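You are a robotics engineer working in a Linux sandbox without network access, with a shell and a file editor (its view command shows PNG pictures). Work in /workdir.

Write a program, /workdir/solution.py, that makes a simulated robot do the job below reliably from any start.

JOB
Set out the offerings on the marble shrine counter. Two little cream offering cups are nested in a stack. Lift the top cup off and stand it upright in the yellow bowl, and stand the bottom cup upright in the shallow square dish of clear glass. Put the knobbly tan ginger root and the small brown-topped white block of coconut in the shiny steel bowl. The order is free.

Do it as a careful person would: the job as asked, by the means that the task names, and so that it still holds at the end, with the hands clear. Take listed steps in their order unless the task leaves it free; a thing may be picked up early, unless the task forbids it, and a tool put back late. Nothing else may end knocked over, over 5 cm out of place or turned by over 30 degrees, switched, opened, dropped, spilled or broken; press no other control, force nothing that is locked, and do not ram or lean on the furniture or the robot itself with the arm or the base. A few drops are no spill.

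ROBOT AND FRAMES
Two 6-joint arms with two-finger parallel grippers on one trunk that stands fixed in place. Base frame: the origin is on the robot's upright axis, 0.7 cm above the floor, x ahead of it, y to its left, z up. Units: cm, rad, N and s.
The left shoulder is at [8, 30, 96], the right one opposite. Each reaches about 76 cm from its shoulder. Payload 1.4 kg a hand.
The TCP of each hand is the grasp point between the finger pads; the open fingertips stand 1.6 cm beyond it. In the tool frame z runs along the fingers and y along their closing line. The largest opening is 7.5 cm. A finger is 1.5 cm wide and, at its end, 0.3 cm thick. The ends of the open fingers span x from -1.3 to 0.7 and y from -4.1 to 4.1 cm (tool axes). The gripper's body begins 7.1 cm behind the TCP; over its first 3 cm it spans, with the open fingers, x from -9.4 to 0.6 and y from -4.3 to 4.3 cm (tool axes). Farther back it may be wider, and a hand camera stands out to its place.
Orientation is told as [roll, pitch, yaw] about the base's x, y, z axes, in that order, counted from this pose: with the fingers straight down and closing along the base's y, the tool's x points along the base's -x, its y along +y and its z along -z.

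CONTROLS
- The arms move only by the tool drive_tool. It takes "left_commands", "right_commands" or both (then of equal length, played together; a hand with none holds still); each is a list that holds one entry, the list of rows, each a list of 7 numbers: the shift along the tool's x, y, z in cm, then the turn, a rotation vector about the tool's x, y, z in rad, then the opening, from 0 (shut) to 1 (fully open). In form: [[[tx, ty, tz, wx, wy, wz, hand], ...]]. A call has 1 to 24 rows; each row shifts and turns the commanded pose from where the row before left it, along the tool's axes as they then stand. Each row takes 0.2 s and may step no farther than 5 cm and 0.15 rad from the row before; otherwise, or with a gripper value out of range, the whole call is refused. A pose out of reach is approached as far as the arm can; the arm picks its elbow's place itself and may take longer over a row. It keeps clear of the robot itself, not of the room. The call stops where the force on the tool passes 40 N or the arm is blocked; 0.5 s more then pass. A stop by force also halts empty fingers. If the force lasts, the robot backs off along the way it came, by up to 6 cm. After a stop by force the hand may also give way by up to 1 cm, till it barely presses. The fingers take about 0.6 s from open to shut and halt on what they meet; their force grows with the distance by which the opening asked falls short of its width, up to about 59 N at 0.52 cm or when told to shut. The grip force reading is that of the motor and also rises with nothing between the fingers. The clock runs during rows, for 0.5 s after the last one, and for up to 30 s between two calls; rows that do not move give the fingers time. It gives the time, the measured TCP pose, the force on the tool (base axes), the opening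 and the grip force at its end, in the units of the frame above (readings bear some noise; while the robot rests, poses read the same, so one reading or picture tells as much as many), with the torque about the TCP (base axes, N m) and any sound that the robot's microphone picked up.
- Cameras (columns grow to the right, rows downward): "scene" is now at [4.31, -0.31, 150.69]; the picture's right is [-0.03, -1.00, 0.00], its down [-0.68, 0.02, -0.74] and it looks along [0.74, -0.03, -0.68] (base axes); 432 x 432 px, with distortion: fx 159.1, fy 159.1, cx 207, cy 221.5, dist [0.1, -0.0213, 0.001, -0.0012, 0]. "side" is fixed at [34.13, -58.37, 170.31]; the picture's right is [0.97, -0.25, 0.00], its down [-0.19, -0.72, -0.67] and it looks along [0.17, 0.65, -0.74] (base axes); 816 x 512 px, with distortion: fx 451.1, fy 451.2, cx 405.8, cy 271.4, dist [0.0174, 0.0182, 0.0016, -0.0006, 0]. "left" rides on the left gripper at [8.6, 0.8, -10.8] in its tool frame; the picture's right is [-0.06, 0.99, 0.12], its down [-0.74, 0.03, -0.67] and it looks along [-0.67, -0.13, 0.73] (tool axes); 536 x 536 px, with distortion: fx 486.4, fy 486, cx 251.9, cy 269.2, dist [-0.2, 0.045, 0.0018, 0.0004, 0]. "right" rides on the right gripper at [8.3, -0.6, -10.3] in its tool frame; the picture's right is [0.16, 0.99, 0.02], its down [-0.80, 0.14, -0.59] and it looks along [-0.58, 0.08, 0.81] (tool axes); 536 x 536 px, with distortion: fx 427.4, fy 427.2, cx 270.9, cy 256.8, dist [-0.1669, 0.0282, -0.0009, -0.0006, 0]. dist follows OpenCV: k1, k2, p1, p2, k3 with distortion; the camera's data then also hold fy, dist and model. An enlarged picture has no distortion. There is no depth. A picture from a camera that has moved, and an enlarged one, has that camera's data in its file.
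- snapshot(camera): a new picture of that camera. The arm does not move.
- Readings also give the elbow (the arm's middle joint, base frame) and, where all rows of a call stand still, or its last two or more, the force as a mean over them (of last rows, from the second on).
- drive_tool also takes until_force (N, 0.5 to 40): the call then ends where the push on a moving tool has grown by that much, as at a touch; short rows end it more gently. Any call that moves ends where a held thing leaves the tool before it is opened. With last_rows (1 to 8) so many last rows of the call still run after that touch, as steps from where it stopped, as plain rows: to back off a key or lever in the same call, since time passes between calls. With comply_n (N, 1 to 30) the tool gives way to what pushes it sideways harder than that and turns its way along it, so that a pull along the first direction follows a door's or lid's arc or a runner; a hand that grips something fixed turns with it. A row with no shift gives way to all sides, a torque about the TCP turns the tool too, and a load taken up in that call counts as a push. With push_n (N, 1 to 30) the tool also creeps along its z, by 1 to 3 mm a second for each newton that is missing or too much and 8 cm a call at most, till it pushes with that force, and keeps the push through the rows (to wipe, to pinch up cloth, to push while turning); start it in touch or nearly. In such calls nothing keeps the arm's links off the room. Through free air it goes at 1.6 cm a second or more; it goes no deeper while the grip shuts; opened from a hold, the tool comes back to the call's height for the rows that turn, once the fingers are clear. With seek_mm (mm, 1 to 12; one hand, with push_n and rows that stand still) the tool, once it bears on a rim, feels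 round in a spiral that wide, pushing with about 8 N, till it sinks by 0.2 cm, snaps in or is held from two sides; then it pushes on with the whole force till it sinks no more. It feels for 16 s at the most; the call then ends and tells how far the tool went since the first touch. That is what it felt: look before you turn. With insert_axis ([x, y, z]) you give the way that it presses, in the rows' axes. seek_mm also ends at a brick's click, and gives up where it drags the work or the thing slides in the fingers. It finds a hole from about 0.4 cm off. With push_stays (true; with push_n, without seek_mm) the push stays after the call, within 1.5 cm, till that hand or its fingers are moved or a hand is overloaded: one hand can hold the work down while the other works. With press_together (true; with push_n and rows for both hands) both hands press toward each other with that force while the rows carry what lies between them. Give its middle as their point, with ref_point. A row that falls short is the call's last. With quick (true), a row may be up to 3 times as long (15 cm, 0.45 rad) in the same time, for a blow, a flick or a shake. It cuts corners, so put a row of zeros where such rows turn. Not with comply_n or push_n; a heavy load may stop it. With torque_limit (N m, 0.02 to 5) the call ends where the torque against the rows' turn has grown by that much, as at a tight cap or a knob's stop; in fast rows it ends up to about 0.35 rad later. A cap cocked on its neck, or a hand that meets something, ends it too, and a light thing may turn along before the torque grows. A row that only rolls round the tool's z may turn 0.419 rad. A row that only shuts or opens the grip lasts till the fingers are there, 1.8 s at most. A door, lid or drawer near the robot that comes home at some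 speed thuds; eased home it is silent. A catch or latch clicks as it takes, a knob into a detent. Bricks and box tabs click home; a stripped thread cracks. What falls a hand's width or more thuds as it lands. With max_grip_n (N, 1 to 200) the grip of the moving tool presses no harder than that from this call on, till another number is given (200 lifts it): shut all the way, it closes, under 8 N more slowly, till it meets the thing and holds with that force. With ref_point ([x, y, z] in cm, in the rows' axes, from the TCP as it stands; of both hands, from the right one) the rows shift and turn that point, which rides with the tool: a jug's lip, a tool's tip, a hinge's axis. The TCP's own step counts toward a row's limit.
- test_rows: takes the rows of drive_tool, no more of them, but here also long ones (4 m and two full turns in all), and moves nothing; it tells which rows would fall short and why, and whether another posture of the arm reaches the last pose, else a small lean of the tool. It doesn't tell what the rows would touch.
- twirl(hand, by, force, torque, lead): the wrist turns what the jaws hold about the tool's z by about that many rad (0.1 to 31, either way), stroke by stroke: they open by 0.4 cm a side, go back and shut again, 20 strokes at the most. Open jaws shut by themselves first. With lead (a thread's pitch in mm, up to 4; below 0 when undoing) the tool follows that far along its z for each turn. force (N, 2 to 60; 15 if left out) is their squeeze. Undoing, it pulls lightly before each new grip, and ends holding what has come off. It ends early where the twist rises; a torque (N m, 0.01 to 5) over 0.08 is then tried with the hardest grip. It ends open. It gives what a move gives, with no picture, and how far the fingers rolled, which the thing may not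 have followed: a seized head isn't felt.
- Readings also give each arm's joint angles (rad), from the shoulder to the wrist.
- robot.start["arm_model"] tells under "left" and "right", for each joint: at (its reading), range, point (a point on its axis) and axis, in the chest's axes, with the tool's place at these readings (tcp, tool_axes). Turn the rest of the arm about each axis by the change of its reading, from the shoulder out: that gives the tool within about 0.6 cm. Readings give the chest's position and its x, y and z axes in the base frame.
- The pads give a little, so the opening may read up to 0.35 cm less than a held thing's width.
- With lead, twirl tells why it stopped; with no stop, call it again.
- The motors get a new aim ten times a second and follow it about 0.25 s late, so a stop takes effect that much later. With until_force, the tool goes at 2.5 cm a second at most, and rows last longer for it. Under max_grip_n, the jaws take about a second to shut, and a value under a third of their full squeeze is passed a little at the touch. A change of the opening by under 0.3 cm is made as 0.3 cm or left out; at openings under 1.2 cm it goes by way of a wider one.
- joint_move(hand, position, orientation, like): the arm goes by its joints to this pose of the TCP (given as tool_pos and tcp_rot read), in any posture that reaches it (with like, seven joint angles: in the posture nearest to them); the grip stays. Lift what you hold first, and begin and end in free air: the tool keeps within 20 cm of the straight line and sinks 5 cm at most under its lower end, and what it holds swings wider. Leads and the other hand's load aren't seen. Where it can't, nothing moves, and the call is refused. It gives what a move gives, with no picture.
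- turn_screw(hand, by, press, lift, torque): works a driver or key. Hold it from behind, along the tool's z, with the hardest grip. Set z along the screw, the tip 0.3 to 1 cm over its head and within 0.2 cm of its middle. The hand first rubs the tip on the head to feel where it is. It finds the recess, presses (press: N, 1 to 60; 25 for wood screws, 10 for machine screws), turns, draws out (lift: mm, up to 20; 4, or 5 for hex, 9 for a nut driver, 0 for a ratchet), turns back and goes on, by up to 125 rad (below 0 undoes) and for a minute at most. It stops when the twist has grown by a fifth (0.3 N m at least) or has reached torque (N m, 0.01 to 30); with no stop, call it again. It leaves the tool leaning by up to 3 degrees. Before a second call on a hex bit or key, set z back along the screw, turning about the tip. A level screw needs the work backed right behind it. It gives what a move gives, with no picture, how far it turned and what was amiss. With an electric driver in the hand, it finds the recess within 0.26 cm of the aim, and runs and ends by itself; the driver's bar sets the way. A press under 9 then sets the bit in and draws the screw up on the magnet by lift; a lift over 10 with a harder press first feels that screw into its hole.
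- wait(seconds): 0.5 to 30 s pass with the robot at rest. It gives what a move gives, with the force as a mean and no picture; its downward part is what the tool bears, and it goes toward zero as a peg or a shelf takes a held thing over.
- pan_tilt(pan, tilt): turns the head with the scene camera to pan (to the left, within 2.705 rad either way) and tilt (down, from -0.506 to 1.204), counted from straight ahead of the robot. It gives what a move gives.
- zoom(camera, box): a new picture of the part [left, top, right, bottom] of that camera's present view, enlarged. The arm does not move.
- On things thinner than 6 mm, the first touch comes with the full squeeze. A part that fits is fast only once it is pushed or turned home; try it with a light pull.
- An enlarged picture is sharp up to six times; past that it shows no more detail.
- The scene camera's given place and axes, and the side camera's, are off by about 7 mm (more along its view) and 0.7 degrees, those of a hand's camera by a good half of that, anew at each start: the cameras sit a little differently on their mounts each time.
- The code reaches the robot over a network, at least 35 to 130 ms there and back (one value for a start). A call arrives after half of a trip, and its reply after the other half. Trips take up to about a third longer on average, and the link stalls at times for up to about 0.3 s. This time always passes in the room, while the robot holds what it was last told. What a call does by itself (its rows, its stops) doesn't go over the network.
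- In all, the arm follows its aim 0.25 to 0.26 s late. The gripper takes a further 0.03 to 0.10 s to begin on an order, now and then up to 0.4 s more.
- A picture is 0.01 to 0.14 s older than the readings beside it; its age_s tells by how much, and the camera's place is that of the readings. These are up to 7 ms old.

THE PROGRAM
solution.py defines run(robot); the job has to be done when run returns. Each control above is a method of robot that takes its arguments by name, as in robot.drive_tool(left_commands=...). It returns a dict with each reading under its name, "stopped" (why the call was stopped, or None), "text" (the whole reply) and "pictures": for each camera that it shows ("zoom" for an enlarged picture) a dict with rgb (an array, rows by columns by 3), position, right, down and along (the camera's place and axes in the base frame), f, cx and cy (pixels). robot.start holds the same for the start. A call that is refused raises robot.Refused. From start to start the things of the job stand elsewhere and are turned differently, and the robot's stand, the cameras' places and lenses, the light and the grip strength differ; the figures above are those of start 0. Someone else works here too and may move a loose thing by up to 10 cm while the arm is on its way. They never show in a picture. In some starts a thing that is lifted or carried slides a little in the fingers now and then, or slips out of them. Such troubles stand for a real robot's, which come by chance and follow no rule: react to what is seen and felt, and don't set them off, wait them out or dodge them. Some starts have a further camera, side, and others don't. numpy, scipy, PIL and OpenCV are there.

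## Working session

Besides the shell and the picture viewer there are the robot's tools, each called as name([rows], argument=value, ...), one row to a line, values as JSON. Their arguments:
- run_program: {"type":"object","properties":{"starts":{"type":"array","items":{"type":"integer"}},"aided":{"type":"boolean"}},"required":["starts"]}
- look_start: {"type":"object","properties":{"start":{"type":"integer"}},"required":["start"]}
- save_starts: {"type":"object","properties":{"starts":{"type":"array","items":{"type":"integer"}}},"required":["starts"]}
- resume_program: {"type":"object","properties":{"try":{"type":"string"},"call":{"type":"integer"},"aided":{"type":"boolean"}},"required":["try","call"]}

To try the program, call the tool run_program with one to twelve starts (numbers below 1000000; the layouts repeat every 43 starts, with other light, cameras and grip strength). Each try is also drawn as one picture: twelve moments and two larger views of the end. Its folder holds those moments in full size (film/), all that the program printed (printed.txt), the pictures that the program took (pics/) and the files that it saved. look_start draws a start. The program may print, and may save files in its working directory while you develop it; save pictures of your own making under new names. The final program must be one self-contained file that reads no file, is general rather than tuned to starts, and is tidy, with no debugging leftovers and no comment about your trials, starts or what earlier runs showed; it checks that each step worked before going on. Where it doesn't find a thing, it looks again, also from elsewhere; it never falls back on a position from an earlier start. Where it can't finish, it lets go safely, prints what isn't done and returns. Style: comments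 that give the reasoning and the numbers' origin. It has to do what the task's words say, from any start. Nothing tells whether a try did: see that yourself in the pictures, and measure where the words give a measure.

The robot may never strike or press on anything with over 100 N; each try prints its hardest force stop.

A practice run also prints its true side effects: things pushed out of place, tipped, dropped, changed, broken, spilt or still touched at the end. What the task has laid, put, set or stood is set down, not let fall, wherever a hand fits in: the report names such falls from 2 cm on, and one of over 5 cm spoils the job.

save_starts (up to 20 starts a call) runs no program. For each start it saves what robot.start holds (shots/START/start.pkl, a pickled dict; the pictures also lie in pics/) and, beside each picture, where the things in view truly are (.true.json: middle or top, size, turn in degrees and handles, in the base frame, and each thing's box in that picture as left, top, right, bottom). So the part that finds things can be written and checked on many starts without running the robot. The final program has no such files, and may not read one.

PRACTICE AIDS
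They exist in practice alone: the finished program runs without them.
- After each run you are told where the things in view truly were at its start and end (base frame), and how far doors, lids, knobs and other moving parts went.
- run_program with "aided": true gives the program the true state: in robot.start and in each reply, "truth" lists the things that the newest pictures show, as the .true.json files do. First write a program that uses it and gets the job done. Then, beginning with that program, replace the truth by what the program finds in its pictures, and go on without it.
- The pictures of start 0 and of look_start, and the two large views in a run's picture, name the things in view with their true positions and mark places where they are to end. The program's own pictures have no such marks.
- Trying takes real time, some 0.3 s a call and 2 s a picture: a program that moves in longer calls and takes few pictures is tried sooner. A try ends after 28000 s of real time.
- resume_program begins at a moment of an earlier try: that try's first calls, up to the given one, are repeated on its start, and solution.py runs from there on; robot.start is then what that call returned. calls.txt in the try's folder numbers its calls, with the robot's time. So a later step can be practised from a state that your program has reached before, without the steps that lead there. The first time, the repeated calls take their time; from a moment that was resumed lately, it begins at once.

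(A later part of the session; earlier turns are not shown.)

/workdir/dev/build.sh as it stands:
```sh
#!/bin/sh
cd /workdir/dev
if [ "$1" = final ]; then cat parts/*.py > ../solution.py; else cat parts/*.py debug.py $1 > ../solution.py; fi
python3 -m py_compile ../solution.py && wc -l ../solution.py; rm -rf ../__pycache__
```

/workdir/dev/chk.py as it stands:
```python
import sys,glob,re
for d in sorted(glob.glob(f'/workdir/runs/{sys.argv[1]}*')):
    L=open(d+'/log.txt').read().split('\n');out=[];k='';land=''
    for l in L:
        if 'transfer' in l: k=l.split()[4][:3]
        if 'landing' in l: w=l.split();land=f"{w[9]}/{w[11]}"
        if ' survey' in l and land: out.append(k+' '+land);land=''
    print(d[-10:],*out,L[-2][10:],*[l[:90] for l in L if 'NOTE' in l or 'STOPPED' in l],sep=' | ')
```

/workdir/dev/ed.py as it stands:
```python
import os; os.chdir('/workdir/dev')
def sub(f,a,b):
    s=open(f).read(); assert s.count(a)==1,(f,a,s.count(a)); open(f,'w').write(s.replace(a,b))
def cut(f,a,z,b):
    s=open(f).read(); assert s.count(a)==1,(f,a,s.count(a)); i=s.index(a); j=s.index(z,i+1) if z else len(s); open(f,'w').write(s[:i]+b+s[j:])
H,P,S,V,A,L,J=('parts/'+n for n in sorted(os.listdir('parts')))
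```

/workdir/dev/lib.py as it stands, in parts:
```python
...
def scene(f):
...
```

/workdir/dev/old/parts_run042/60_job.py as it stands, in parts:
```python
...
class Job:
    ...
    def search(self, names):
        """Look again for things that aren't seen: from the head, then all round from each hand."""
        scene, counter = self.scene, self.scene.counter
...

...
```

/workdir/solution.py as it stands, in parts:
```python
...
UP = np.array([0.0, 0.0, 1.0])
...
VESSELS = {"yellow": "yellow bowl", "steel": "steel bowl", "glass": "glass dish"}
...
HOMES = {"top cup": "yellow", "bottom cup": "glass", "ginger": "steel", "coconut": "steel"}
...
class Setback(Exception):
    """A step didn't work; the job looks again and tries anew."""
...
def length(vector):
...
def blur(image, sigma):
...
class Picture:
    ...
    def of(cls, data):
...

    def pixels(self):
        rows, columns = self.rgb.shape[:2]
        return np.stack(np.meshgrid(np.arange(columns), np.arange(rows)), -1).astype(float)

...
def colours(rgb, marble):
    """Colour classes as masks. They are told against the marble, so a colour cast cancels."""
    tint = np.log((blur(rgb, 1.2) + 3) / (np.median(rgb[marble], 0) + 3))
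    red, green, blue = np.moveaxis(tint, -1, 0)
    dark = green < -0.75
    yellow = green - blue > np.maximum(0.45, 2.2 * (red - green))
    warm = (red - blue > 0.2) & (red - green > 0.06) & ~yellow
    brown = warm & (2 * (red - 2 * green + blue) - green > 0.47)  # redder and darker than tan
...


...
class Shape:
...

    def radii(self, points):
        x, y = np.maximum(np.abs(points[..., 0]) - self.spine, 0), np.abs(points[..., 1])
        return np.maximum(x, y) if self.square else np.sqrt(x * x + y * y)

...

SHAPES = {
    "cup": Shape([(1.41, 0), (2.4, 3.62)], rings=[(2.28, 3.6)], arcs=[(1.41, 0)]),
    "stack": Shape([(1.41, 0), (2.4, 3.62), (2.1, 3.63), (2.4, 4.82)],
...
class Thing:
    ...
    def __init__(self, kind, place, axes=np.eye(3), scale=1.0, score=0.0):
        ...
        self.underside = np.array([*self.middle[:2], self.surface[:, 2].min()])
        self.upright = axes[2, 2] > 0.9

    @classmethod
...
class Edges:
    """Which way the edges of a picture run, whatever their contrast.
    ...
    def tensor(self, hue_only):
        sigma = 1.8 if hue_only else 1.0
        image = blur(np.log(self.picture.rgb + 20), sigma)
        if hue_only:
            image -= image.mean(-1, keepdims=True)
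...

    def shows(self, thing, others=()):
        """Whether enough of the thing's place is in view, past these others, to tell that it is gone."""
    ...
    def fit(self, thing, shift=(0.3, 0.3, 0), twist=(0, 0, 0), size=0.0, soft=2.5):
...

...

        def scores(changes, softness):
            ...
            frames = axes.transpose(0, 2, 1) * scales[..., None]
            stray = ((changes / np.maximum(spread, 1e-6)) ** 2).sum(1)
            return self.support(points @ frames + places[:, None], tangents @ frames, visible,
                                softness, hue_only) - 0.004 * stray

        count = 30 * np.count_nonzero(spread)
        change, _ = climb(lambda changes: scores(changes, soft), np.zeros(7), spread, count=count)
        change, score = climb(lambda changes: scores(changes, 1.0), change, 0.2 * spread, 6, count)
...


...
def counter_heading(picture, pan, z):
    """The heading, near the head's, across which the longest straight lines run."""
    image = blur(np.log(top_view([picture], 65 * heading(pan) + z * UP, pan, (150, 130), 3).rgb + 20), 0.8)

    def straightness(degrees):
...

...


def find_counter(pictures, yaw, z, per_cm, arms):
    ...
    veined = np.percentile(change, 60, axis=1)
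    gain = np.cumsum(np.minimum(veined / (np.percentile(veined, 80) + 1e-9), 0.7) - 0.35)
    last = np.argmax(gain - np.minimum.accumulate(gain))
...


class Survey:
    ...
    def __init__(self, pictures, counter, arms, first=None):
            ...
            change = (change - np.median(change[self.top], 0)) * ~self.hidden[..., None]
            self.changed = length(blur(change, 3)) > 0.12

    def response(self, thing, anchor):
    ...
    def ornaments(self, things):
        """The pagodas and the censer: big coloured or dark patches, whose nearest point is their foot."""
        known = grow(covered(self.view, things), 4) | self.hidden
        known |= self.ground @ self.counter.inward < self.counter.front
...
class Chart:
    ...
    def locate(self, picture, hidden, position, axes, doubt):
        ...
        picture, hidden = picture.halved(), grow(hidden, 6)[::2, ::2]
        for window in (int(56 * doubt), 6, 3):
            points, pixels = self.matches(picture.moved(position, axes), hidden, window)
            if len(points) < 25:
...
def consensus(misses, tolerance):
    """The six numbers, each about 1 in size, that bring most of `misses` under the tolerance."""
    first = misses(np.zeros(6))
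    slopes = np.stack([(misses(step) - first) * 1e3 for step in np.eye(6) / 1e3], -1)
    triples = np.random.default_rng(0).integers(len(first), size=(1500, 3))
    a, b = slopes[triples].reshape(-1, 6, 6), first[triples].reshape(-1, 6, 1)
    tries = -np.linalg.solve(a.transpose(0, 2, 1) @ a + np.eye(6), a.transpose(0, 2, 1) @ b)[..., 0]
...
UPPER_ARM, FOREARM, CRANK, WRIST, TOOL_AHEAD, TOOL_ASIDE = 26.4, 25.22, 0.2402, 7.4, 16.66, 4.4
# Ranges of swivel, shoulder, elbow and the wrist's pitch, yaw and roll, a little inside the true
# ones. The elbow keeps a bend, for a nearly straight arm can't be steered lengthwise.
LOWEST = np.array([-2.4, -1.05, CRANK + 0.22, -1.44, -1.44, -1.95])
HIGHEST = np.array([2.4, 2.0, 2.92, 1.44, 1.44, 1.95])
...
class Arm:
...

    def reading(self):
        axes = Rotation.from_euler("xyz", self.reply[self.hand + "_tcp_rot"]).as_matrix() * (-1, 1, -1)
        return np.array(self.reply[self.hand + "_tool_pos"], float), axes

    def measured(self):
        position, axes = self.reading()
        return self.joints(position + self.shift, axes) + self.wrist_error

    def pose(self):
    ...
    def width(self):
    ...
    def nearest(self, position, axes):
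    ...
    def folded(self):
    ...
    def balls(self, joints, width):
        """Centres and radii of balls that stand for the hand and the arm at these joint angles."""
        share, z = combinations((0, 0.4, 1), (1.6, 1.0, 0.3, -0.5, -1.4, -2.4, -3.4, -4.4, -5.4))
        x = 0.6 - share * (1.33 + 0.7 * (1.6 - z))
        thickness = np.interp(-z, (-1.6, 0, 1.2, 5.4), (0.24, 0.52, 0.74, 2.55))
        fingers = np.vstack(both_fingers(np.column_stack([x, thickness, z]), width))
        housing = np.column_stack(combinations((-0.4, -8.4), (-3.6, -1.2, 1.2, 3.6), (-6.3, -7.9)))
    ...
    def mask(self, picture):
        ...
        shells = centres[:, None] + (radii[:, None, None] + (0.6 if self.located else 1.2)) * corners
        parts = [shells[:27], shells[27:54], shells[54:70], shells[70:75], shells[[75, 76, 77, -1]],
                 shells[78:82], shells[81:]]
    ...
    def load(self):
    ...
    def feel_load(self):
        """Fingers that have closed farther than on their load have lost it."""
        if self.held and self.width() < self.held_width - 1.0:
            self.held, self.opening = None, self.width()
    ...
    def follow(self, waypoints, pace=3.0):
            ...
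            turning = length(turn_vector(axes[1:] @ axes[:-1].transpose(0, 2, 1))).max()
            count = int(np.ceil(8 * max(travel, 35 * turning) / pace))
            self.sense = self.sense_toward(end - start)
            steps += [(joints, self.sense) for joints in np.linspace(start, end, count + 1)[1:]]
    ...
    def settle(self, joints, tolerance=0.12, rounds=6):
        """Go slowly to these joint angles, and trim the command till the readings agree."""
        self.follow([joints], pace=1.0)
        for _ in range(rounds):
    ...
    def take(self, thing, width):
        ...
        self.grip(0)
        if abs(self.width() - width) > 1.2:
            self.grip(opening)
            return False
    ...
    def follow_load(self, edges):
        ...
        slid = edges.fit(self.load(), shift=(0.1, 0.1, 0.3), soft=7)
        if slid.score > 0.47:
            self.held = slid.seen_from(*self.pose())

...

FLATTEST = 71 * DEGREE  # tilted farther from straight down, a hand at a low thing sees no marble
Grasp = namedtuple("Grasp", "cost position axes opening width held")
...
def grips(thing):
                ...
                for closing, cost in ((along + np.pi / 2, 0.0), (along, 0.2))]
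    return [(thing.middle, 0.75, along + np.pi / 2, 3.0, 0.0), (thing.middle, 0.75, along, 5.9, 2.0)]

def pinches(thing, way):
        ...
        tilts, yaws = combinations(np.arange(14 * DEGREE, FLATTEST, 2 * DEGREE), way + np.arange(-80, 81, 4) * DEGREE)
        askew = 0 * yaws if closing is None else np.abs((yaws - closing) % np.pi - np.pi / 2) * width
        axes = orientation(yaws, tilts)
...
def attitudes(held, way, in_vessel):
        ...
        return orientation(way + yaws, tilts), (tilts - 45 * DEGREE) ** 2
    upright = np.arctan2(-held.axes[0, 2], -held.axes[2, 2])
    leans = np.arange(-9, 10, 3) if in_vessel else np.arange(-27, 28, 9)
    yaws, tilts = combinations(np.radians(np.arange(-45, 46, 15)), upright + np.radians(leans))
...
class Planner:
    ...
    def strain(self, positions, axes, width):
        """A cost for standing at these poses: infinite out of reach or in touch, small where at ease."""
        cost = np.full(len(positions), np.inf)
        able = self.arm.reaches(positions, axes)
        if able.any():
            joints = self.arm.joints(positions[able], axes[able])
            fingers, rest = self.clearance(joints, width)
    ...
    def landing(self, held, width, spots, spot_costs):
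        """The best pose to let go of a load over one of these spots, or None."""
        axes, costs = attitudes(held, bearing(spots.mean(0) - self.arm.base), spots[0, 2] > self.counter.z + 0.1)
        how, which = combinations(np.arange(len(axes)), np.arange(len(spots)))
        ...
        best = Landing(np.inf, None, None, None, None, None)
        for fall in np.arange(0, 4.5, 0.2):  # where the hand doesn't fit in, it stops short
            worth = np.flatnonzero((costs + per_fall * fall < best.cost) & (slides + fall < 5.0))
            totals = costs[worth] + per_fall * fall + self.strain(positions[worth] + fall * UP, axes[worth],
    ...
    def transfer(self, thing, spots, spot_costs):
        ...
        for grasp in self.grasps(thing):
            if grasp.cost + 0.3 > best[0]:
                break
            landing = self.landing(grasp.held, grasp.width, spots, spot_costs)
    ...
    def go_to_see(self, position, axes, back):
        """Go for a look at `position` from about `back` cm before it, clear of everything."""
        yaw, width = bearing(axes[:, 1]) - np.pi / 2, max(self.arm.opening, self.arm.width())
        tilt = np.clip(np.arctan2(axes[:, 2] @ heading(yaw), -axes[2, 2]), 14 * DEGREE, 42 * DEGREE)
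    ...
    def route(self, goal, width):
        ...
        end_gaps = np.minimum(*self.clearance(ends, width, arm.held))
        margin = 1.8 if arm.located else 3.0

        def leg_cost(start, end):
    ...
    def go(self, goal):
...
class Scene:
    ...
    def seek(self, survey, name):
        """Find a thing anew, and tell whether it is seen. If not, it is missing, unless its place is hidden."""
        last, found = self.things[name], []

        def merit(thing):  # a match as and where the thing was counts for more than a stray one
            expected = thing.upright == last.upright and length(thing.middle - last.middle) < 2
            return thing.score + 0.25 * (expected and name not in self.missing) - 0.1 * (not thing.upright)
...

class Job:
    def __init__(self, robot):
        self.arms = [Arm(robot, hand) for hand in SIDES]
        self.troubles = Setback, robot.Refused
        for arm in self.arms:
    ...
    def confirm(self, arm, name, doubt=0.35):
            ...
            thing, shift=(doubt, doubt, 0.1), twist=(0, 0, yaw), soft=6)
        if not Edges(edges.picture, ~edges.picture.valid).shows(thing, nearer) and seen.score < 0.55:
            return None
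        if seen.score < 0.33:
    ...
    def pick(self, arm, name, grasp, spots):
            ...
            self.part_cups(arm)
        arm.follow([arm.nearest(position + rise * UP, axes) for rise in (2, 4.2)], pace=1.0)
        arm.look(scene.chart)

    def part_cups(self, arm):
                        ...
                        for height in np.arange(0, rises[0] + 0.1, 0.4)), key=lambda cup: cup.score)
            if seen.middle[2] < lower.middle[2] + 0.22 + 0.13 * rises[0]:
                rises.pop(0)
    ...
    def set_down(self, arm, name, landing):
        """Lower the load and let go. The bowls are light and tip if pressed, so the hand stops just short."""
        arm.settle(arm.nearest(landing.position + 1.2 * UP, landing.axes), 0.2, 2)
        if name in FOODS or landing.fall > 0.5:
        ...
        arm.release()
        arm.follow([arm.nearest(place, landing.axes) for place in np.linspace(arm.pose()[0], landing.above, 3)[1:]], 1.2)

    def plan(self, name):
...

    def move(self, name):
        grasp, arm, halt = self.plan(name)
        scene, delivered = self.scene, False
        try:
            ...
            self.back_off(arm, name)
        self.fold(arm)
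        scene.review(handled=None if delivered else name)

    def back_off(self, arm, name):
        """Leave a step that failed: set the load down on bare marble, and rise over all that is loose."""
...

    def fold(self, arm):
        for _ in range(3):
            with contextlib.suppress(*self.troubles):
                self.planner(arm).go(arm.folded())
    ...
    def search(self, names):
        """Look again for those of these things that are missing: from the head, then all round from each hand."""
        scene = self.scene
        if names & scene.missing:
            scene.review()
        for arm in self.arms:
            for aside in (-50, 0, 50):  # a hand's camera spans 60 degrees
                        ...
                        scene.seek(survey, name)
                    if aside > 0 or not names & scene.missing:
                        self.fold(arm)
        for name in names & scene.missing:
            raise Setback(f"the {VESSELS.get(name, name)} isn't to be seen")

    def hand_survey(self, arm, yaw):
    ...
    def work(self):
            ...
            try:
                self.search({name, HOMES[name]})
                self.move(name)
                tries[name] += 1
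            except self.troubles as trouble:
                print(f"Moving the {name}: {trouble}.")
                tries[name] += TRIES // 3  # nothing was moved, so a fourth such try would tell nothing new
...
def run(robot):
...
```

```bash
cd /workdir/dev; cat > /tmp/e.py <<'E'
from ed import *
sub(J,'''        if names & scene.missing:
            scene.review()
        for arm in self.arms:''','''        scene.review()
        for arm in self.arms:''')
sub(J,'''                    if aside > 0 or not names & scene.missing:
                        self.fold(arm)
        for name in names & scene.missing:
            raise Setback(f"the {VESSELS.get(name, name)} isn't to be seen")
''','''            self.fold(arm)
        if lost := sorted(VESSELS.get(name, name) for name in names & scene.missing):
            raise Setback(f"no camera shows the {' or the '.join(lost)}")
''')
sub(J,'''            try:
                self.search({name, HOMES[name]})
                self.move(name)
                tries[name] += 1
''','''            try:
                if lost := {name, HOMES[name]} & scene.missing:
                    self.search(lost)
                else:
                    self.move(name)
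                tries[name] += 1
''')
sub(J,'Look again for those of these things that are missing: from','Look again for things that aren\'t seen: from')

# ---- pictures
sub(P,'''    """Colour classes as masks. They are told against the marble, so a colour cast cancels."""
''','''    """Colour classes as masks. They are told against the marble, so a colour cast cancels.

    The limits are logarithms of ratios, set in the gaps between the things' colours: -0.75 is half
    the marble's brightness, and the marble's own veins stay within 0.2 of its balance of red and blue.
    """
''')
sub(P,'''    def pixels(self):
''','''    def pixels(self):
        """The column and the row of every pixel."""
''')
# ---- shapes
sub(S,'SHAPES = {\n','''# The things' usual sizes, as measured from their outlines in enlarged pictures. Their true sizes
# differ by some percent, so each is scaled to its picture. The two ornaments are only kept clear of.
SHAPES = {
''')
sub(S,'''    def radii(self, points):
''','''    def radii(self, points):
        """The radius of the ring that each point lies on."""
''')
sub(S,'''        self.upright = axes[2, 2] > 0.9
''','''        self.upright = axes[2, 2] > 0.9  # within 26 degrees, from which a cup rocks back onto its foot
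''')
sub(S,'''        image = blur(np.log(self.picture.rgb + 20), sigma)
        if hue_only:''','''        image = blur(np.log(self.picture.rgb + 20), sigma)  # the 20 keeps the grain of dark parts down
        if hue_only:''')
sub(S,'''            stray = ((changes / np.maximum(spread, 1e-6)) ** 2).sum(1)
''','''            stray = ((changes / np.maximum(spread, 1e-6)) ** 2).sum(1)  # weighted to break ties only
''')
sub(S,'''        count = 30 * np.count_nonzero(spread)
''','''        # Blurred edges draw the outline in from afar; sharp ones then place it.
        count = 30 * np.count_nonzero(spread)
''')
# ---- survey
sub(V,'''    """The heading, near the head's, across which the longest straight lines run."""
''','''    """The heading, near the head's, across which the longest straight lines run."""
    # The view is 450 by 390 pixels about the middle of the arms' reach; its inner part is turned and cut out.
''')
sub(V,'''    gain = np.cumsum(''','''    # The run of rows with the greatest sum, where a row counts for it from a third of full veining on.
    gain = np.cumsum(''')
sub(V,'''            self.changed = length(blur(change, 3)) > 0.12
''','''            self.changed = length(blur(change, 3)) > 0.12  # 7 % in each colour, well over the grain
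''')
sub(V,'''        """The pagodas and the censer: big coloured or dark patches, whose nearest point is their foot."""
''','''        """The pagodas and the censer: coloured or dark patches, whose nearest point is their foot.

        They cover over 50 square cm, which is three times what a food does.
        """
''')
sub(V,'''        for window in (int(56 * doubt), 6, 3):
''','''        for window in (int(56 * doubt), 6, 3):  # how many pixels off the veins may be, less in each round
''')
sub(V,'''    """The six numbers, each about 1 in size, that bring most of `misses` under the tolerance."""
''','''    """The six numbers, each about 1 in size, that bring most of `misses` under the tolerance.

    Veins look alike, so many matches are wrong: random triples propose, and all the others vote.
    """
''')
# ---- arms
sub(A,'''# Ranges of swivel, shoulder, elbow and the wrist's pitch, yaw and roll, a little inside the true
# ones. The elbow keeps a bend, for a nearly straight arm can't be steered lengthwise.
''','''# Ranges of swivel, shoulder, elbow and the wrist's pitch, yaw and roll, a little inside those in which
# the robot follows a command. The elbow keeps a bend, for a nearly straight arm can't be steered lengthwise.
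''')
sub(A,'''    def reading(self):
''','''    def reading(self):
        """The tool's place and axes as the robot tells them."""
''')
sub(A,'''    def measured(self):
''','''    def measured(self):
        """The joint angles that the arm has got to."""
''')
sub(A,'''        """Centres and radii of balls that stand for the hand and the arm at these joint angles."""
''','''        """Centres and radii of balls that stand for the hand and the arm at these joint angles.

        The sizes are those of the gripper's description, filled in from pictures of the hand.
        """
''')
sub(A,'''        parts = [shells[:27]''','''        # Each finger, the housing, the camera, the motor with the wrist, the upper arm and the forearm.
        parts = [shells[:27]''')
sub(A,'''        """Fingers that have closed farther than on their load have lost it."""
''','''        """Fingers that have closed by more than the pads can give have lost their load."""
''')
sub(A,'''            count = int(np.ceil(8 * max(travel, 35 * turning) / pace))
''','''            count = int(np.ceil(8 * max(travel, 35 * turning) / pace))  # a row's limits are 5 cm and 0.15 rad
''')
sub(A,'''        """Go slowly to these joint angles, and trim the command till the readings agree."""
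''','''        """Go slowly to these joint angles. The soft joints sag, so the command is trimmed till they are there."""
''')
sub(A,'''        if abs(self.width() - width) > 1.2:
''','''        if abs(self.width() - width) > 1.2:  # more than its size and a knob can make it differ
''')
sub(A,'''        if slid.score > 0.47:
''','''        if slid.score > 0.47:  # about half of its outline agrees
''')
# ---- planning
sub(L,'''FLATTEST = 71''','''# Poses are ranked by costs, scaled so that 1 is as bad as letting a cup go 2 mm above its stand.
FLATTEST = 71''')
sub(L,'''    return [(thing.middle, 0.75, along + np.pi / 2, 3.0, 0.0)''','''    # The ginger: across its waist, or else by its ends, which leaves the fingers little room in the bowl.
    return [(thing.middle, 0.75, along + np.pi / 2, 3.0, 0.0)''')
sub(L,'''        askew = 0 * yaws''','''        # How far the pads have to turn the thing's ends as they shut, cm.
        askew = 0 * yaws''')
sub(L,'''    upright = np.arctan2(-held.axes[0, 2], -held.axes[2, 2])
''','''    upright = np.arctan2(-held.axes[0, 2], -held.axes[2, 2])  # the hand's tilt at which the cup is upright
''')
sub(L,'''        """A cost for standing at these poses: infinite out of reach or in touch, small where at ease."""
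''','''        """A cost for standing at these poses: infinite out of reach or in touch, small where at ease.

        At ease, gaps are some three times the doubt of a place, the wrist is straight and the elbow bent.
        """
''')
sub(L,'''        """The best pose to let go of a load over one of these spots, or None."""
''','''        """The best pose to let go of a load over one of these spots; its cost is infinite if there is none."""
''')
sub(L,'''  # where the hand doesn't fit in, it stops short
''','''  # where the hand doesn't fit in it stops short, by under 5 cm
''')
sub(L,'''            if grasp.cost + 0.3 > best[0]:
''','''            if grasp.cost + 0.3 > best[0]:  # no later one can be notably better
''')
sub(L,'''        """Go for a look at `position` from about `back` cm before it, clear of everything."""
''','''        """Go for a look at `position` from about `back` cm before it, steeply enough to see much marble."""
''')
sub(L,'''        margin = 1.8 if arm.located else 3.0
''','''        margin = 1.8 if arm.located else 3.0  # for sag and cut corners, and at first for the readings' error
''')
# ---- job
sub(J,'''        """Find a thing anew, and tell whether it is seen. If not, it is missing, unless its place is hidden."""
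''','''        """Find a thing anew, and tell whether it is seen. If not, it is missing, unless its place is hidden.

        A score of 1 is enough for a match, and one of 1.1 to look no farther.
        """
''')
sub(J,'''        if not Edges(edges.picture, ~edges.picture.valid).shows(thing, nearer) and seen.score < 0.55:
''','''        # Veins alone match under a third of an outline; of a part of one, they may match half.
        if not Edges(edges.picture, ~edges.picture.valid).shows(thing, nearer) and seen.score < 0.55:
''')
sub(J,'''        arm.follow([arm.nearest(position + rise * UP, axes) for rise in (2, 4.2)], pace=1.0)
''','''        arm.follow([arm.nearest(position + rise * UP, axes) for rise in (2, 4.2)], pace=1.0)  # over a cup's rim
''')
sub(J,'''            if seen.middle[2] < lower.middle[2] + 0.22''','''            # A clinging cup has risen with the hand; the fit's error is 2 mm and grows as the camera rises.
            if seen.middle[2] < lower.middle[2] + 0.22''')
sub(J,'''        """Lower the load and let go. The bowls are light and tip if pressed, so the hand stops just short."""
''','''        """Lower the load, let go and rise.

        A cup is lowered till it is felt to stand. The bowls are light and tip if their wall is pressed, so
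        a food, or a cup whose stand the hand can't reach, is taken to its place by sight alone.
        """
''')
sub(J,'''        arm.follow([arm.nearest(place, landing.axes) for place in np.linspace(arm.pose()[0], landing.above, 3)[1:]], 1.2)
''','''        way_up = np.linspace(arm.pose()[0], landing.above, 3)[1:]
        arm.follow([arm.nearest(place, landing.axes) for place in way_up], pace=1.2)
''')
sub(J,'''    def move(self, name):
''','''    def move(self, name):
        """Take a thing home, or a step toward it, and see from the head how that went."""
''')
sub(J,'''    def fold(self, arm):
''','''    def fold(self, arm):
        """Bring an arm out of the head's view and the other arm's way."""
''')
sub(J,'''class Job:
''','''class Job:
    """The steps of the work. One arm moves at a time, while the other is folded."""

''')
E
PYTHONPATH=. python3 /tmp/e.py; sh build.sh final; awk 'length>120{print FILENAME": "FNR}' ../solution.py; cat > unused.py <<'E'
import ast,re,collections
s=open('/workdir/solution.py').read();t=ast.parse(s)
names=set()
for n in ast.walk(t):
    if isinstance(n,(ast.FunctionDef,ast.ClassDef)): names.add(n.name)
    if isinstance(n,ast.alias): names.add(n.asname or n.name)
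    if isinstance(n,ast.Attribute) and isinstance(n.ctx,ast.Store): names.add(n.attr)
for n in t.body:
    if isinstance(n,ast.Assign): names|={x.id for x in ast.walk(n) if isinstance(x,ast.Name) and isinstance(x.ctx,ast.Store)}
used={n.id for n in ast.walk(t) if isinstance(n,ast.Name) and isinstance(n.ctx,ast.Load)}|{n.attr for n in ast.walk(t) if isinstance(n,ast.Attribute) and isinstance(n.ctx,ast.Load)}
print('unused',names-used)
for f in ast.walk(t):
    if isinstance(f,ast.FunctionDef):
        st={x.id for x in ast.walk(f) if isinstance(x,ast.Name) and isinstance(x.ctx,ast.Store)}|{a.arg for a in f.args.args}
        ld={x.id for x in ast.walk(f) if isinstance(x,ast.Name) and isinstance(x.ctx,ast.Load)}
        if st-ld-{'_','self'}: print(f.name,st-ld-{'_'})
E
python3 unused.py; grep -n -i -E "start|trial|\brun|tried|earlier" ../solution.py | grep -E '#|"""' ; sh build.sh
```

```text
1719 ../solution.py
unused {'run'}
411:    """Maximise score(vectors) near `start` by drawing samples about the best so far."""
425:    """Which way the edges of a picture run, whatever their contrast.
517:    """The heading, near the head's, across which the longest straight lines run."""
535:    # The run of rows with the greatest sum, where a row counts for it from a third of full veining on.
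766:# Link lengths (cm) and the forearm's crank (rad), as robot.start["arm_model"] gives them.
1461:            # The hands start below the top and near its edge: they come straight up, then fold.
1689:        """Move whatever isn't seen at home, the least tried first, so that one thing can make room for another."""
1814 ../solution.py
```

run_program(starts=[106,102], aided=true)

```text
start 106: the program ran to its end; ended at 220 s after 156 calls; force stops 0; side effects: none; picture: runs/043_start106/film.png
truly, at the start (base frame, cm): offering cup middle [60.1, 2.0, 98.9], turned -174.0 degrees; yellow dish middle [73.0, -3.4, 99.0], turned 106.0 degrees; offering cup middle [60.1, 2.0, 97.7], turned -174.0 degrees; glass ashtray middle [60.2, -28.7, 97.2], turned 72.0 degrees; fresh ginger root middle [62.4, 37.5, 97.0], turned 153.0 degrees; weighing bowl middle [56.9, 16.4, 98.7], turned -112.0 degrees; dried coconut piece middle [53.7, 38.6, 96.7], turned 8.0 degrees; incense bowl middle [58.0, 59.2, 100.4], turned 148.0 degrees; pagoda ornament middle [79.3, -15.5, 110.9], turned -179.0 degrees
truly, at the end (base frame, cm): offering cup middle [72.0, -3.6, 98.1], turned 176.0 degrees; yellow dish middle [72.8, -3.3, 99.0], turned 104.0 degrees; offering cup middle [61.0, -29.0, 98.6], turned 155.0 degrees; glass ashtray middle [60.2, -28.7, 97.2], turned 72.0 degrees; fresh ginger root middle [57.4, 17.2, 97.4], turned -176.0 degrees; weighing bowl middle [57.0, 16.4, 98.7], turned -112.0 degrees; dried coconut piece middle [58.2, 15.5, 98.4], turned -67.0 degrees

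start 102: the program ran to its end; ended at 249 s after 161 calls; force stops 0; side effects: fresh ginger root was let fall 3 cm into its place; picture: runs/043_start102/film.png
truly, at the start (base frame, cm): offering cup middle [59.3, -8.9, 97.0], turned 177.0 degrees; yellow dish middle [59.3, -21.7, 97.1], turned -94.0 degrees; offering cup middle [59.3, -8.9, 95.8], turned 177.0 degrees; glass ashtray middle [55.6, -41.8, 95.3], turned 64.0 degrees; fresh ginger root middle [56.6, 16.1, 95.1], turned 82.0 degrees; weighing bowl middle [75.8, 10.7, 96.8], turned -40.0 degrees; dried coconut piece middle [63.5, 36.1, 94.8], turned 144.0 degrees; incense bowl middle [68.0, 48.5, 98.5], turned 170.0 degrees; pagoda ornament middle [72.9, -32.2, 109.4], turned 179.0 degrees; pagoda ornament middle [78.5, 32.3, 106.4], turned 131.0 degrees
truly, at the end (base frame, cm): offering cup middle [59.9, -21.6, 96.2], turned 163.0 degrees; yellow dish middle [59.3, -21.7, 97.1], turned -94.0 degrees; offering cup middle [55.7, -41.8, 96.7], turned 140.0 degrees; glass ashtray middle [55.6, -41.8, 95.3], turned 64.0 degrees; fresh ginger root middle [76.5, 12.8, 95.5], turned 176.0 degrees; weighing bowl middle [75.8, 10.7, 96.8], turned -41.0 degrees; dried coconut piece middle [74.7, 10.1, 95.8], turned 165.0 degrees
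```

```bash
cd /workdir/runs; ls | python3 -c "
import sys,collections
d=collections.defaultdict(list)
for l in sys.stdin:
    p,s=l.strip().split('_start');s=int(''.join(c for c in s if c.isdigit())) if s.isdigit() else int(s.split('_')[0]);d[s%43].append(int(p))
for k in range(32): print(k,d[k][-4:],end='; ')
"
```

```text
0 [13, 33, 34, 35]; 1 [10, 13, 36, 41]; 2 [10, 16, 37, 42]; 3 [14, 37, 39, 42]; 4 [7, 8, 9, 15]; 5 [6, 7, 15, 16]; 6 [6, 8, 15, 33]; 7 [6, 9, 15, 16]; 8 [39, 40, 41, 42]; 9 [6, 8, 15]; 10 [15, 34]; 11 [10, 13, 37, 42]; 12 [15]; 13 [15]; 14 [13, 14, 37, 42]; 15 [10, 13, 34, 37]; 16 [40, 41, 42, 43]; 17 [19, 20, 22]; 18 [19, 20, 23]; 19 [19, 23, 33]; 20 [10, 37, 42, 43]; 21 [19, 23]; 22 [10, 37, 39, 42]; 23 [10, 37, 42]; 24 [19, 23]; 25 [19, 20, 23]; 26 [23, 24, 26, 31]; 27 [20, 23, 33, 34]; 28 [37, 39, 40, 42]; 29 [20, 23]; 30 [37, 39, 40, 41]; 31 [10]; 
```

View /workdir/runs/043_start106/film.png

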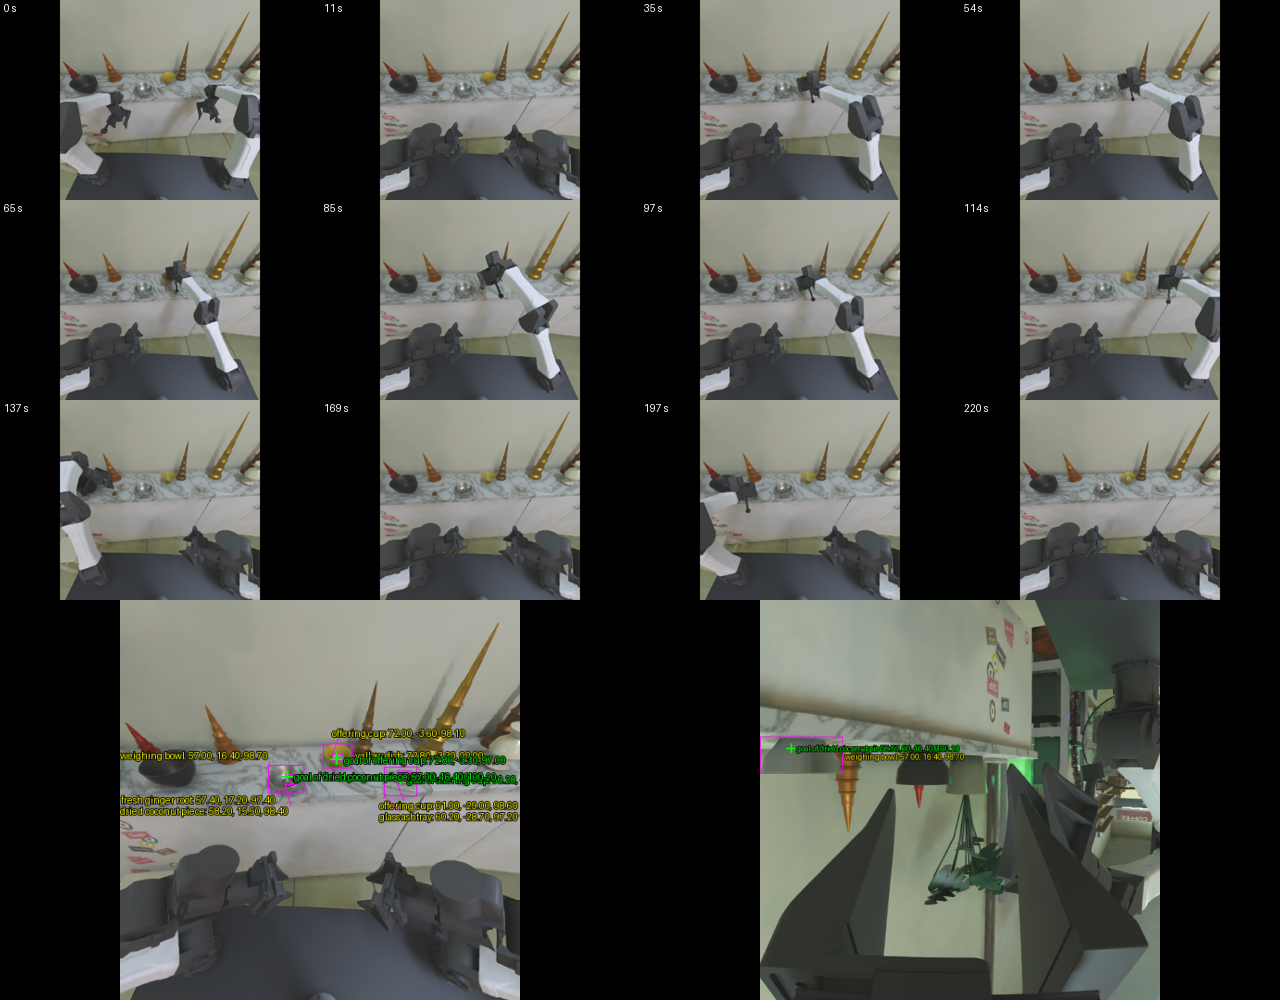

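run_program(starts=[133,134,136,138,139,141,142,146,160], aided=true)

```text
start 133: the program ran to its end; ended at 256 s after 173 calls; force stops 0; side effects: none; picture: runs/044_start133/film.png
truly, at the start (base frame, cm): offering cup middle [56.8, -12.3, 97.5], turned 176.0 degrees; yellow dish middle [59.5, -31.5, 97.6], turned 162.0 degrees; offering cup middle [56.8, -12.3, 96.3], turned 176.0 degrees; glass ashtray middle [57.8, -46.9, 95.9], turned -122.0 degrees; fresh ginger root middle [65.0, 29.7, 95.6], turned -56.0 degrees; weighing bowl middle [57.8, 4.1, 97.3], turned -95.0 degrees; dried coconut piece middle [55.1, 22.0, 95.3], turned -145.0 degrees; incense bowl middle [64.8, 44.9, 99.1], turned -162.0 degrees; pagoda ornament middle [78.9, 20.7, 107.4], turned -172.0 degrees
truly, at the end (base frame, cm): offering cup middle [59.4, -31.5, 96.7], turned 155.0 degrees; yellow dish middle [59.5, -31.5, 97.6], turned 162.0 degrees; offering cup middle [58.3, -47.3, 97.3], turned 138.0 degrees; glass ashtray middle [57.8, -46.9, 95.9], turned -122.0 degrees; fresh ginger root middle [58.4, 2.4, 96.0], turned -89.0 degrees; weighing bowl middle [57.9, 3.4, 97.3], turned -94.0 degrees; dried coconut piece middle [56.3, 4.4, 97.0], turned 150.0 degrees

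start 134: the program ran to its end; ended at 260 s after 173 calls; force stops 0; side effects: none; picture: runs/044_start134/film.png
truly, at the start (base frame, cm): offering cup middle [53.2, -10.5, 97.2], turned 180.0 degrees; yellow dish middle [58.3, -24.3, 97.2], turned -97.0 degrees; offering cup middle [53.2, -10.5, 96.0], turned 180.0 degrees; glass ashtray middle [52.6, -44.6, 95.4], turned 105.0 degrees; fresh ginger root middle [61.6, 24.9, 95.3], turned 107.0 degrees; weighing bowl middle [66.3, -1.3, 97.0], turned -105.0 degrees; dried coconut piece middle [56.6, 15.6, 95.0], turned 39.0 degrees; incense bowl middle [58.2, 45.6, 98.7], turned 126.0 degrees; pagoda ornament middle [73.3, 31.5, 105.9], turned 140.0 degrees; pagoda ornament middle [73.5, -29.1, 108.5], turned 159.0 degrees
truly, at the end (base frame, cm): offering cup middle [58.9, -24.6, 96.4], turned 161.0 degrees; yellow dish middle [58.3, -24.3, 97.2], turned -97.0 degrees; offering cup middle [52.8, -44.6, 96.8], turned 139.0 degrees; glass ashtray middle [52.6, -44.6, 95.4], turned 105.0 degrees; fresh ginger root middle [65.5, -2.2, 95.7], turned 124.0 degrees; weighing bowl middle [66.1, -1.4, 97.0], turned -103.0 degrees; dried coconut piece middle [66.2, 0.3, 96.2], turned -21.0 degrees

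start 136: the program ran to its end; ended at 223 s after 160 calls; force stops 0; side effects: none; picture: runs/044_start136/film.png
truly, at the start (base frame, cm): offering cup middle [54.8, 6.5, 98.7], turned 179.0 degrees; yellow dish middle [65.8, 0.2, 98.7], turned -178.0 degrees; offering cup middle [54.8, 6.5, 97.5], turned 179.0 degrees; glass ashtray middle [50.6, -27.8, 97.0], turned 16.0 degrees; fresh ginger root middle [61.9, 39.0, 96.8], turned 108.0 degrees; weighing bowl middle [64.7, 21.9, 98.5], turned -145.0 degrees; dried coconut piece middle [55.0, 47.5, 96.5], turned 76.0 degrees
truly, at the end (base frame, cm): offering cup middle [66.8, 0.4, 97.9], turned 170.0 degrees; yellow dish middle [65.8, 0.1, 98.7], turned -177.0 degrees; offering cup middle [51.5, -27.8, 98.4], turned 146.0 degrees; glass ashtray middle [50.6, -27.8, 97.0], turned 16.0 degrees; fresh ginger root middle [64.0, 21.6, 97.2], turned 74.0 degrees; weighing bowl middle [64.6, 22.1, 98.5], turned -144.0 degrees; dried coconut piece middle [66.0, 23.7, 97.8], turned 123.0 degrees

start 138: the program ran to its end; ended at 242 s after 169 calls; force stops 0; side effects: none; picture: runs/044_start138/film.png
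truly, at the start (base frame, cm): offering cup middle [53.8, -2.0, 98.8], turned -179.0 degrees; yellow dish middle [51.7, -13.3, 98.9], turned 135.0 degrees; offering cup middle [53.8, -2.0, 97.6], turned -179.0 degrees; glass ashtray middle [58.9, -32.6, 97.1], turned -156.0 degrees; fresh ginger root middle [62.8, 35.5, 96.9], turned 61.0 degrees; weighing bowl middle [60.9, 16.0, 98.6], turned -145.0 degrees; dried coconut piece middle [49.2, 32.6, 96.6], turned -1.0 degrees; incense bowl middle [58.5, 54.6, 100.4], turned -141.0 degrees; pagoda ornament middle [73.1, -28.0, 111.0], turned -140.0 degrees
truly, at the end (base frame, cm): offering cup middle [52.1, -13.3, 98.0], turned 170.0 degrees; yellow dish middle [51.7, -13.3, 98.9], turned 135.0 degrees; offering cup middle [59.0, -32.5, 98.5], turned -177.0 degrees; glass ashtray middle [58.9, -32.6, 97.1], turned -156.0 degrees; fresh ginger root middle [61.1, 17.2, 97.3], turned -5.0 degrees; weighing bowl middle [60.9, 15.5, 98.6], turned -146.0 degrees; dried coconut piece middle [61.9, 13.9, 98.0], turned -69.0 degrees

start 139: the program ran to its end; ended at 224 s after 161 calls; force stops 0; side effects: none; picture: runs/044_start139/film.png
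truly, at the start (base frame, cm): offering cup middle [59.8, -8.7, 97.5], turned -179.0 degrees; yellow dish middle [63.3, -24.7, 97.6], turned 101.0 degrees; offering cup middle [59.8, -8.7, 96.4], turned -179.0 degrees; glass ashtray middle [64.2, -39.4, 95.9], turned -175.0 degrees; fresh ginger root middle [58.0, 32.3, 95.7], turned -165.0 degrees; weighing bowl middle [65.4, 4.7, 97.3], turned -174.0 degrees; dried coconut piece middle [64.4, 25.1, 95.4], turned 2.0 degrees; incense bowl middle [63.2, 46.9, 99.1], turned -134.0 degrees; pagoda ornament middle [77.7, 33.7, 106.7], turned 144.0 degrees; pagoda ornament middle [78.6, -26.0, 110.1], turned 172.0 degrees
truly, at the end (base frame, cm): offering cup middle [64.0, -23.9, 96.8], turned 166.0 degrees; yellow dish middle [63.3, -24.7, 97.6], turned 101.0 degrees; offering cup middle [65.1, -39.2, 97.3], turned 148.0 degrees; glass ashtray middle [64.2, -39.4, 95.9], turned -175.0 degrees; fresh ginger root middle [65.8, 4.7, 96.1], turned 155.0 degrees; weighing bowl middle [65.2, 5.1, 97.3], turned -174.0 degrees; dried coconut piece middle [65.7, 7.0, 96.6], turned -13.0 degrees

start 141: the program ran to its end; ended at 243 s after 169 calls; force stops 0; side effects: none; picture: runs/044_start141/film.png
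truly, at the start (base frame, cm): offering cup middle [52.1, -5.4, 98.4], turned 178.0 degrees; yellow dish middle [54.9, -16.5, 98.5], turned 93.0 degrees; offering cup middle [52.1, -5.4, 97.2], turned 178.0 degrees; glass ashtray middle [56.0, -32.4, 96.6], turned 134.0 degrees; fresh ginger root middle [59.9, 23.2, 96.5], turned 120.0 degrees; weighing bowl middle [53.8, 9.5, 98.2], turned 153.0 degrees; dried coconut piece middle [62.6, 30.6, 96.2], turned -20.0 degrees; incense bowl middle [58.1, 52.1, 99.9], turned -145.0 degrees; pagoda ornament middle [70.2, -23.2, 109.7], turned 162.0 degrees; pagoda ornament middle [71.0, 37.0, 107.3], turned -169.0 degrees
truly, at the end (base frame, cm): offering cup middle [54.9, -16.7, 97.6], turned 165.0 degrees; yellow dish middle [54.9, -16.5, 98.5], turned 93.0 degrees; offering cup middle [56.4, -32.4, 98.0], turned 148.0 degrees; glass ashtray middle [56.0, -32.4, 96.6], turned 134.0 degrees; fresh ginger root middle [54.7, 10.2, 96.9], turned -176.0 degrees; weighing bowl middle [53.9, 9.5, 98.2], turned 153.0 degrees; dried coconut piece middle [52.2, 8.3, 97.4], turned -53.0 degrees
Moving the bottom cup: the bottom cup is no longer where it was.

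start 142: the program ran to its end; ended at 229 s after 160 calls; force stops 0; side effects: none; picture: runs/044_start142/film.png
truly, at the start (base frame, cm): offering cup middle [59.0, -4.3, 98.7], turned -177.0 degrees; yellow dish middle [63.8, -17.2, 98.8], turned 17.0 degrees; offering cup middle [59.0, -4.3, 97.5], turned -177.0 degrees; glass ashtray middle [58.6, -31.0, 97.0], turned -180.0 degrees; fresh ginger root middle [53.9, 32.9, 96.8], turned -76.0 degrees; weighing bowl middle [64.6, 12.8, 98.5], turned 164.0 degrees; dried coconut piece middle [60.3, 37.1, 96.5], turned 79.0 degrees; pagoda ornament middle [75.7, -26.3, 111.4], turned 137.0 degrees; incense bowl middle [60.9, 54.1, 100.3], turned -141.0 degrees
truly, at the end (base frame, cm): offering cup middle [63.9, -17.0, 97.9], turned 168.0 degrees; yellow dish middle [63.8, -17.1, 98.8], turned 17.0 degrees; offering cup middle [59.7, -31.4, 98.4], turned 156.0 degrees; glass ashtray middle [58.6, -31.0, 97.0], turned -180.0 degrees; fresh ginger root middle [64.5, 11.7, 97.2], turned -59.0 degrees; weighing bowl middle [64.6, 12.7, 98.5], turned 165.0 degrees; dried coconut piece middle [66.2, 10.2, 98.7], turned 49.0 degrees

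start 146: the program ran to its end; ended at 233 s after 165 calls; force stops 0; side effects: fresh ginger root was let fall 2 cm into its place; picture: runs/044_start146/film.png
truly, at the start (base frame, cm): offering cup middle [53.5, -3.2, 98.6], turned 177.0 degrees; yellow dish middle [50.3, -15.1, 98.7], turned 7.0 degrees; offering cup middle [53.5, -3.2, 97.4], turned 177.0 degrees; glass ashtray middle [54.3, -32.3, 96.9], turned 111.0 degrees; fresh ginger root middle [59.7, 31.0, 96.7], turned -143.0 degrees; weighing bowl middle [68.5, 15.6, 98.4], turned 170.0 degrees; dried coconut piece middle [51.8, 35.3, 96.4], turned 138.0 degrees; incense bowl middle [60.3, 54.4, 100.2], turned 175.0 degrees; pagoda ornament middle [71.6, 32.2, 108.5], turned 155.0 degrees; pagoda ornament middle [72.6, -30.2, 110.8], turned -177.0 degrees
truly, at the end (base frame, cm): offering cup middle [50.5, -15.2, 97.8], turned 166.0 degrees; yellow dish middle [50.3, -15.1, 98.7], turned 7.0 degrees; offering cup middle [54.8, -32.3, 98.3], turned 178.0 degrees; glass ashtray middle [54.3, -32.3, 96.9], turned 111.0 degrees; fresh ginger root middle [69.1, 15.2, 97.1], turned 137.0 degrees; weighing bowl middle [68.4, 15.5, 98.4], turned 170.0 degrees; dried coconut piece middle [67.8, 13.7, 97.6], turned 156.0 degrees

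start 160: the program ran to its end; ended at 219 s after 154 calls; force stops 0; side effects: none; picture: runs/044_start160/film.png
truly, at the start (base frame, cm): offering cup middle [52.7, 31.8, 97.5], turned -140.0 degrees; yellow dish middle [62.9, 23.4, 97.6], turned 62.0 degrees; offering cup middle [52.7, 31.8, 96.3], turned -140.0 degrees; glass ashtray middle [74.4, 9.1, 95.7], turned 152.0 degrees; fresh ginger root middle [42.6, 59.4, 95.6], turned 144.0 degrees; weighing bowl middle [48.4, 46.8, 97.3], turned 29.0 degrees; dried coconut piece middle [32.1, 71.2, 95.3], turned 64.0 degrees; incense bowl middle [21.2, 79.0, 99.1], turned -133.0 degrees; pagoda ornament middle [43.6, 75.4, 105.8], turned -133.0 degrees
truly, at the end (base frame, cm): offering cup middle [63.7, 23.0, 96.7], turned -153.0 degrees; yellow dish middle [62.9, 23.4, 97.6], turned 62.0 degrees; offering cup middle [72.6, 9.8, 97.2], turned -166.0 degrees; glass ashtray middle [74.4, 9.1, 95.7], turned 152.0 degrees; fresh ginger root middle [49.3, 46.2, 96.0], turned 133.0 degrees; weighing bowl middle [48.7, 46.6, 97.3], turned 30.0 degrees; dried coconut piece middle [49.4, 48.4, 97.0], turned 69.0 degrees
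```

```bash
cd /workdir/dev; python3 chk.py 044; for d in ../runs/044*; do grep " survey" $d/log.txt | tail -1 | sed -E 's/-?[0-9]+\.[0-9],-?[0-9]+\.[0-9] //g'; done; grep -h "TRUTH moved" ../runs/044*/log.txt
```

```text
4_start133 | sta 0.00/-0.01 | cup 0.00/-0.01 | gin 0.00/0.59 | coc 0.00/1.97 |  end cpu 72.41 rss 406
4_start134 | sta 0.00/-0.01 | cup 0.00/-0.02 | gin 1.60/1.88 | coc 0.00/2.47 |  end cpu 86.01 rss 410
4_start136 | sta 0.40/0.53 | cup 0.00/-0.01 | gin 1.20/1.17 | coc 0.00/1.87 |  end cpu 74.68 rss 411
4_start138 | sta 0.00/0.01 | cup 0.00/0.01 | gin 0.00/0.55 | coc 0.00/1.78 |  end cpu 74.00 rss 420
4_start139 | sta 0.00/-0.03 | cup 0.00/-0.03 | gin 0.00/1.00 | coc 0.00/2.36 |  end cpu 65.69 rss 400
4_start141 | sta 0.00/0.01 | gin 0.00/0.56 | coc 0.00/2.08 | cup 0.00/0.00 |  end cpu 88.70 rss 406
4_start142 | sta 0.00/0.01 | cup 0.00/0.00 | gin 0.00/0.57 | coc 0.00/2.33 |  end cpu 74.07 rss 411
4_start146 | sta 0.00/0.01 | cup 0.00/0.00 | gin 1.20/1.88 | coc 0.00/2.33 |  end cpu 79.28 rss 407
4_start160 | sta 0.00/-0.00 | cup 0.00/0.00 | gin 0.00/0.44 | coc 0.00/1.84 |  end cpu 65.49 rss 405
173  255.2 survey |yel 1.55 |ste 1.40 |gla 1.05 |gin 1.31H |coc 0.73H |top 1.43H |bot 1.37H 13.3s
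173  259.0 survey |yel 1.57 |ste 1.52 |gla 1.22 |gin 1.21H |coc 0.56H |top 1.49H |bot 1.20H 14.2s
160  223.0 survey |yel 1.56 |ste 1.41 |gla 1.30 |gin 1.14H |coc 0.57H |top 1.52H |bot 1.41H 19.4s
169  241.7 survey |yel 1.56 |ste 1.41 |gla 1.23 |gin 1.30H |coc 0.66H |top 1.50H |bot 0.97H 21.7s
161  223.8 survey |yel 1.53 |ste 1.42 |gla 1.30 |gin 1.15H |coc 0.67H |top 1.54H |bot 1.23H 15.1s
169  242.2 survey |yel 1.53 |ste 1.36 |gla 1.21 |gin 1.27H |coc 0.68H |top 1.52H |bot 1.36H 22.3s
160  228.1 survey |yel 1.54 |ste 1.28 |gla 1.32 |gin 1.21H |coc 0.60H |top 1.52H |bot 1.38H 18.0s
165  232.4 survey |yel 1.65 |ste 1.43 |gla 1.34 |gin 1.33H |coc 0.48H |top 1.48H |bot 1.34H 20.3s
154  218.3 survey |yel 1.53 |ste 1.46 |gla 1.42 |gin 1.20H |coc 0.64H |top 1.53H |bot 1.38H 18.8s
126  180.3 TRUTH moved steel [57.8, 4.1, 97.3] [57.9, 3.4, 97.3]
156  226.8 TRUTH moved steel [60.9, 16.0, 98.6] [60.9, 15.5, 98.6]
116  162.7 TRUTH moved steel [65.4, 4.7, 97.3] [65.2, 5.0, 97.4]
112  154.0 TRUTH moved steel [48.4, 46.8, 97.3] [48.7, 46.6, 97.3]
```

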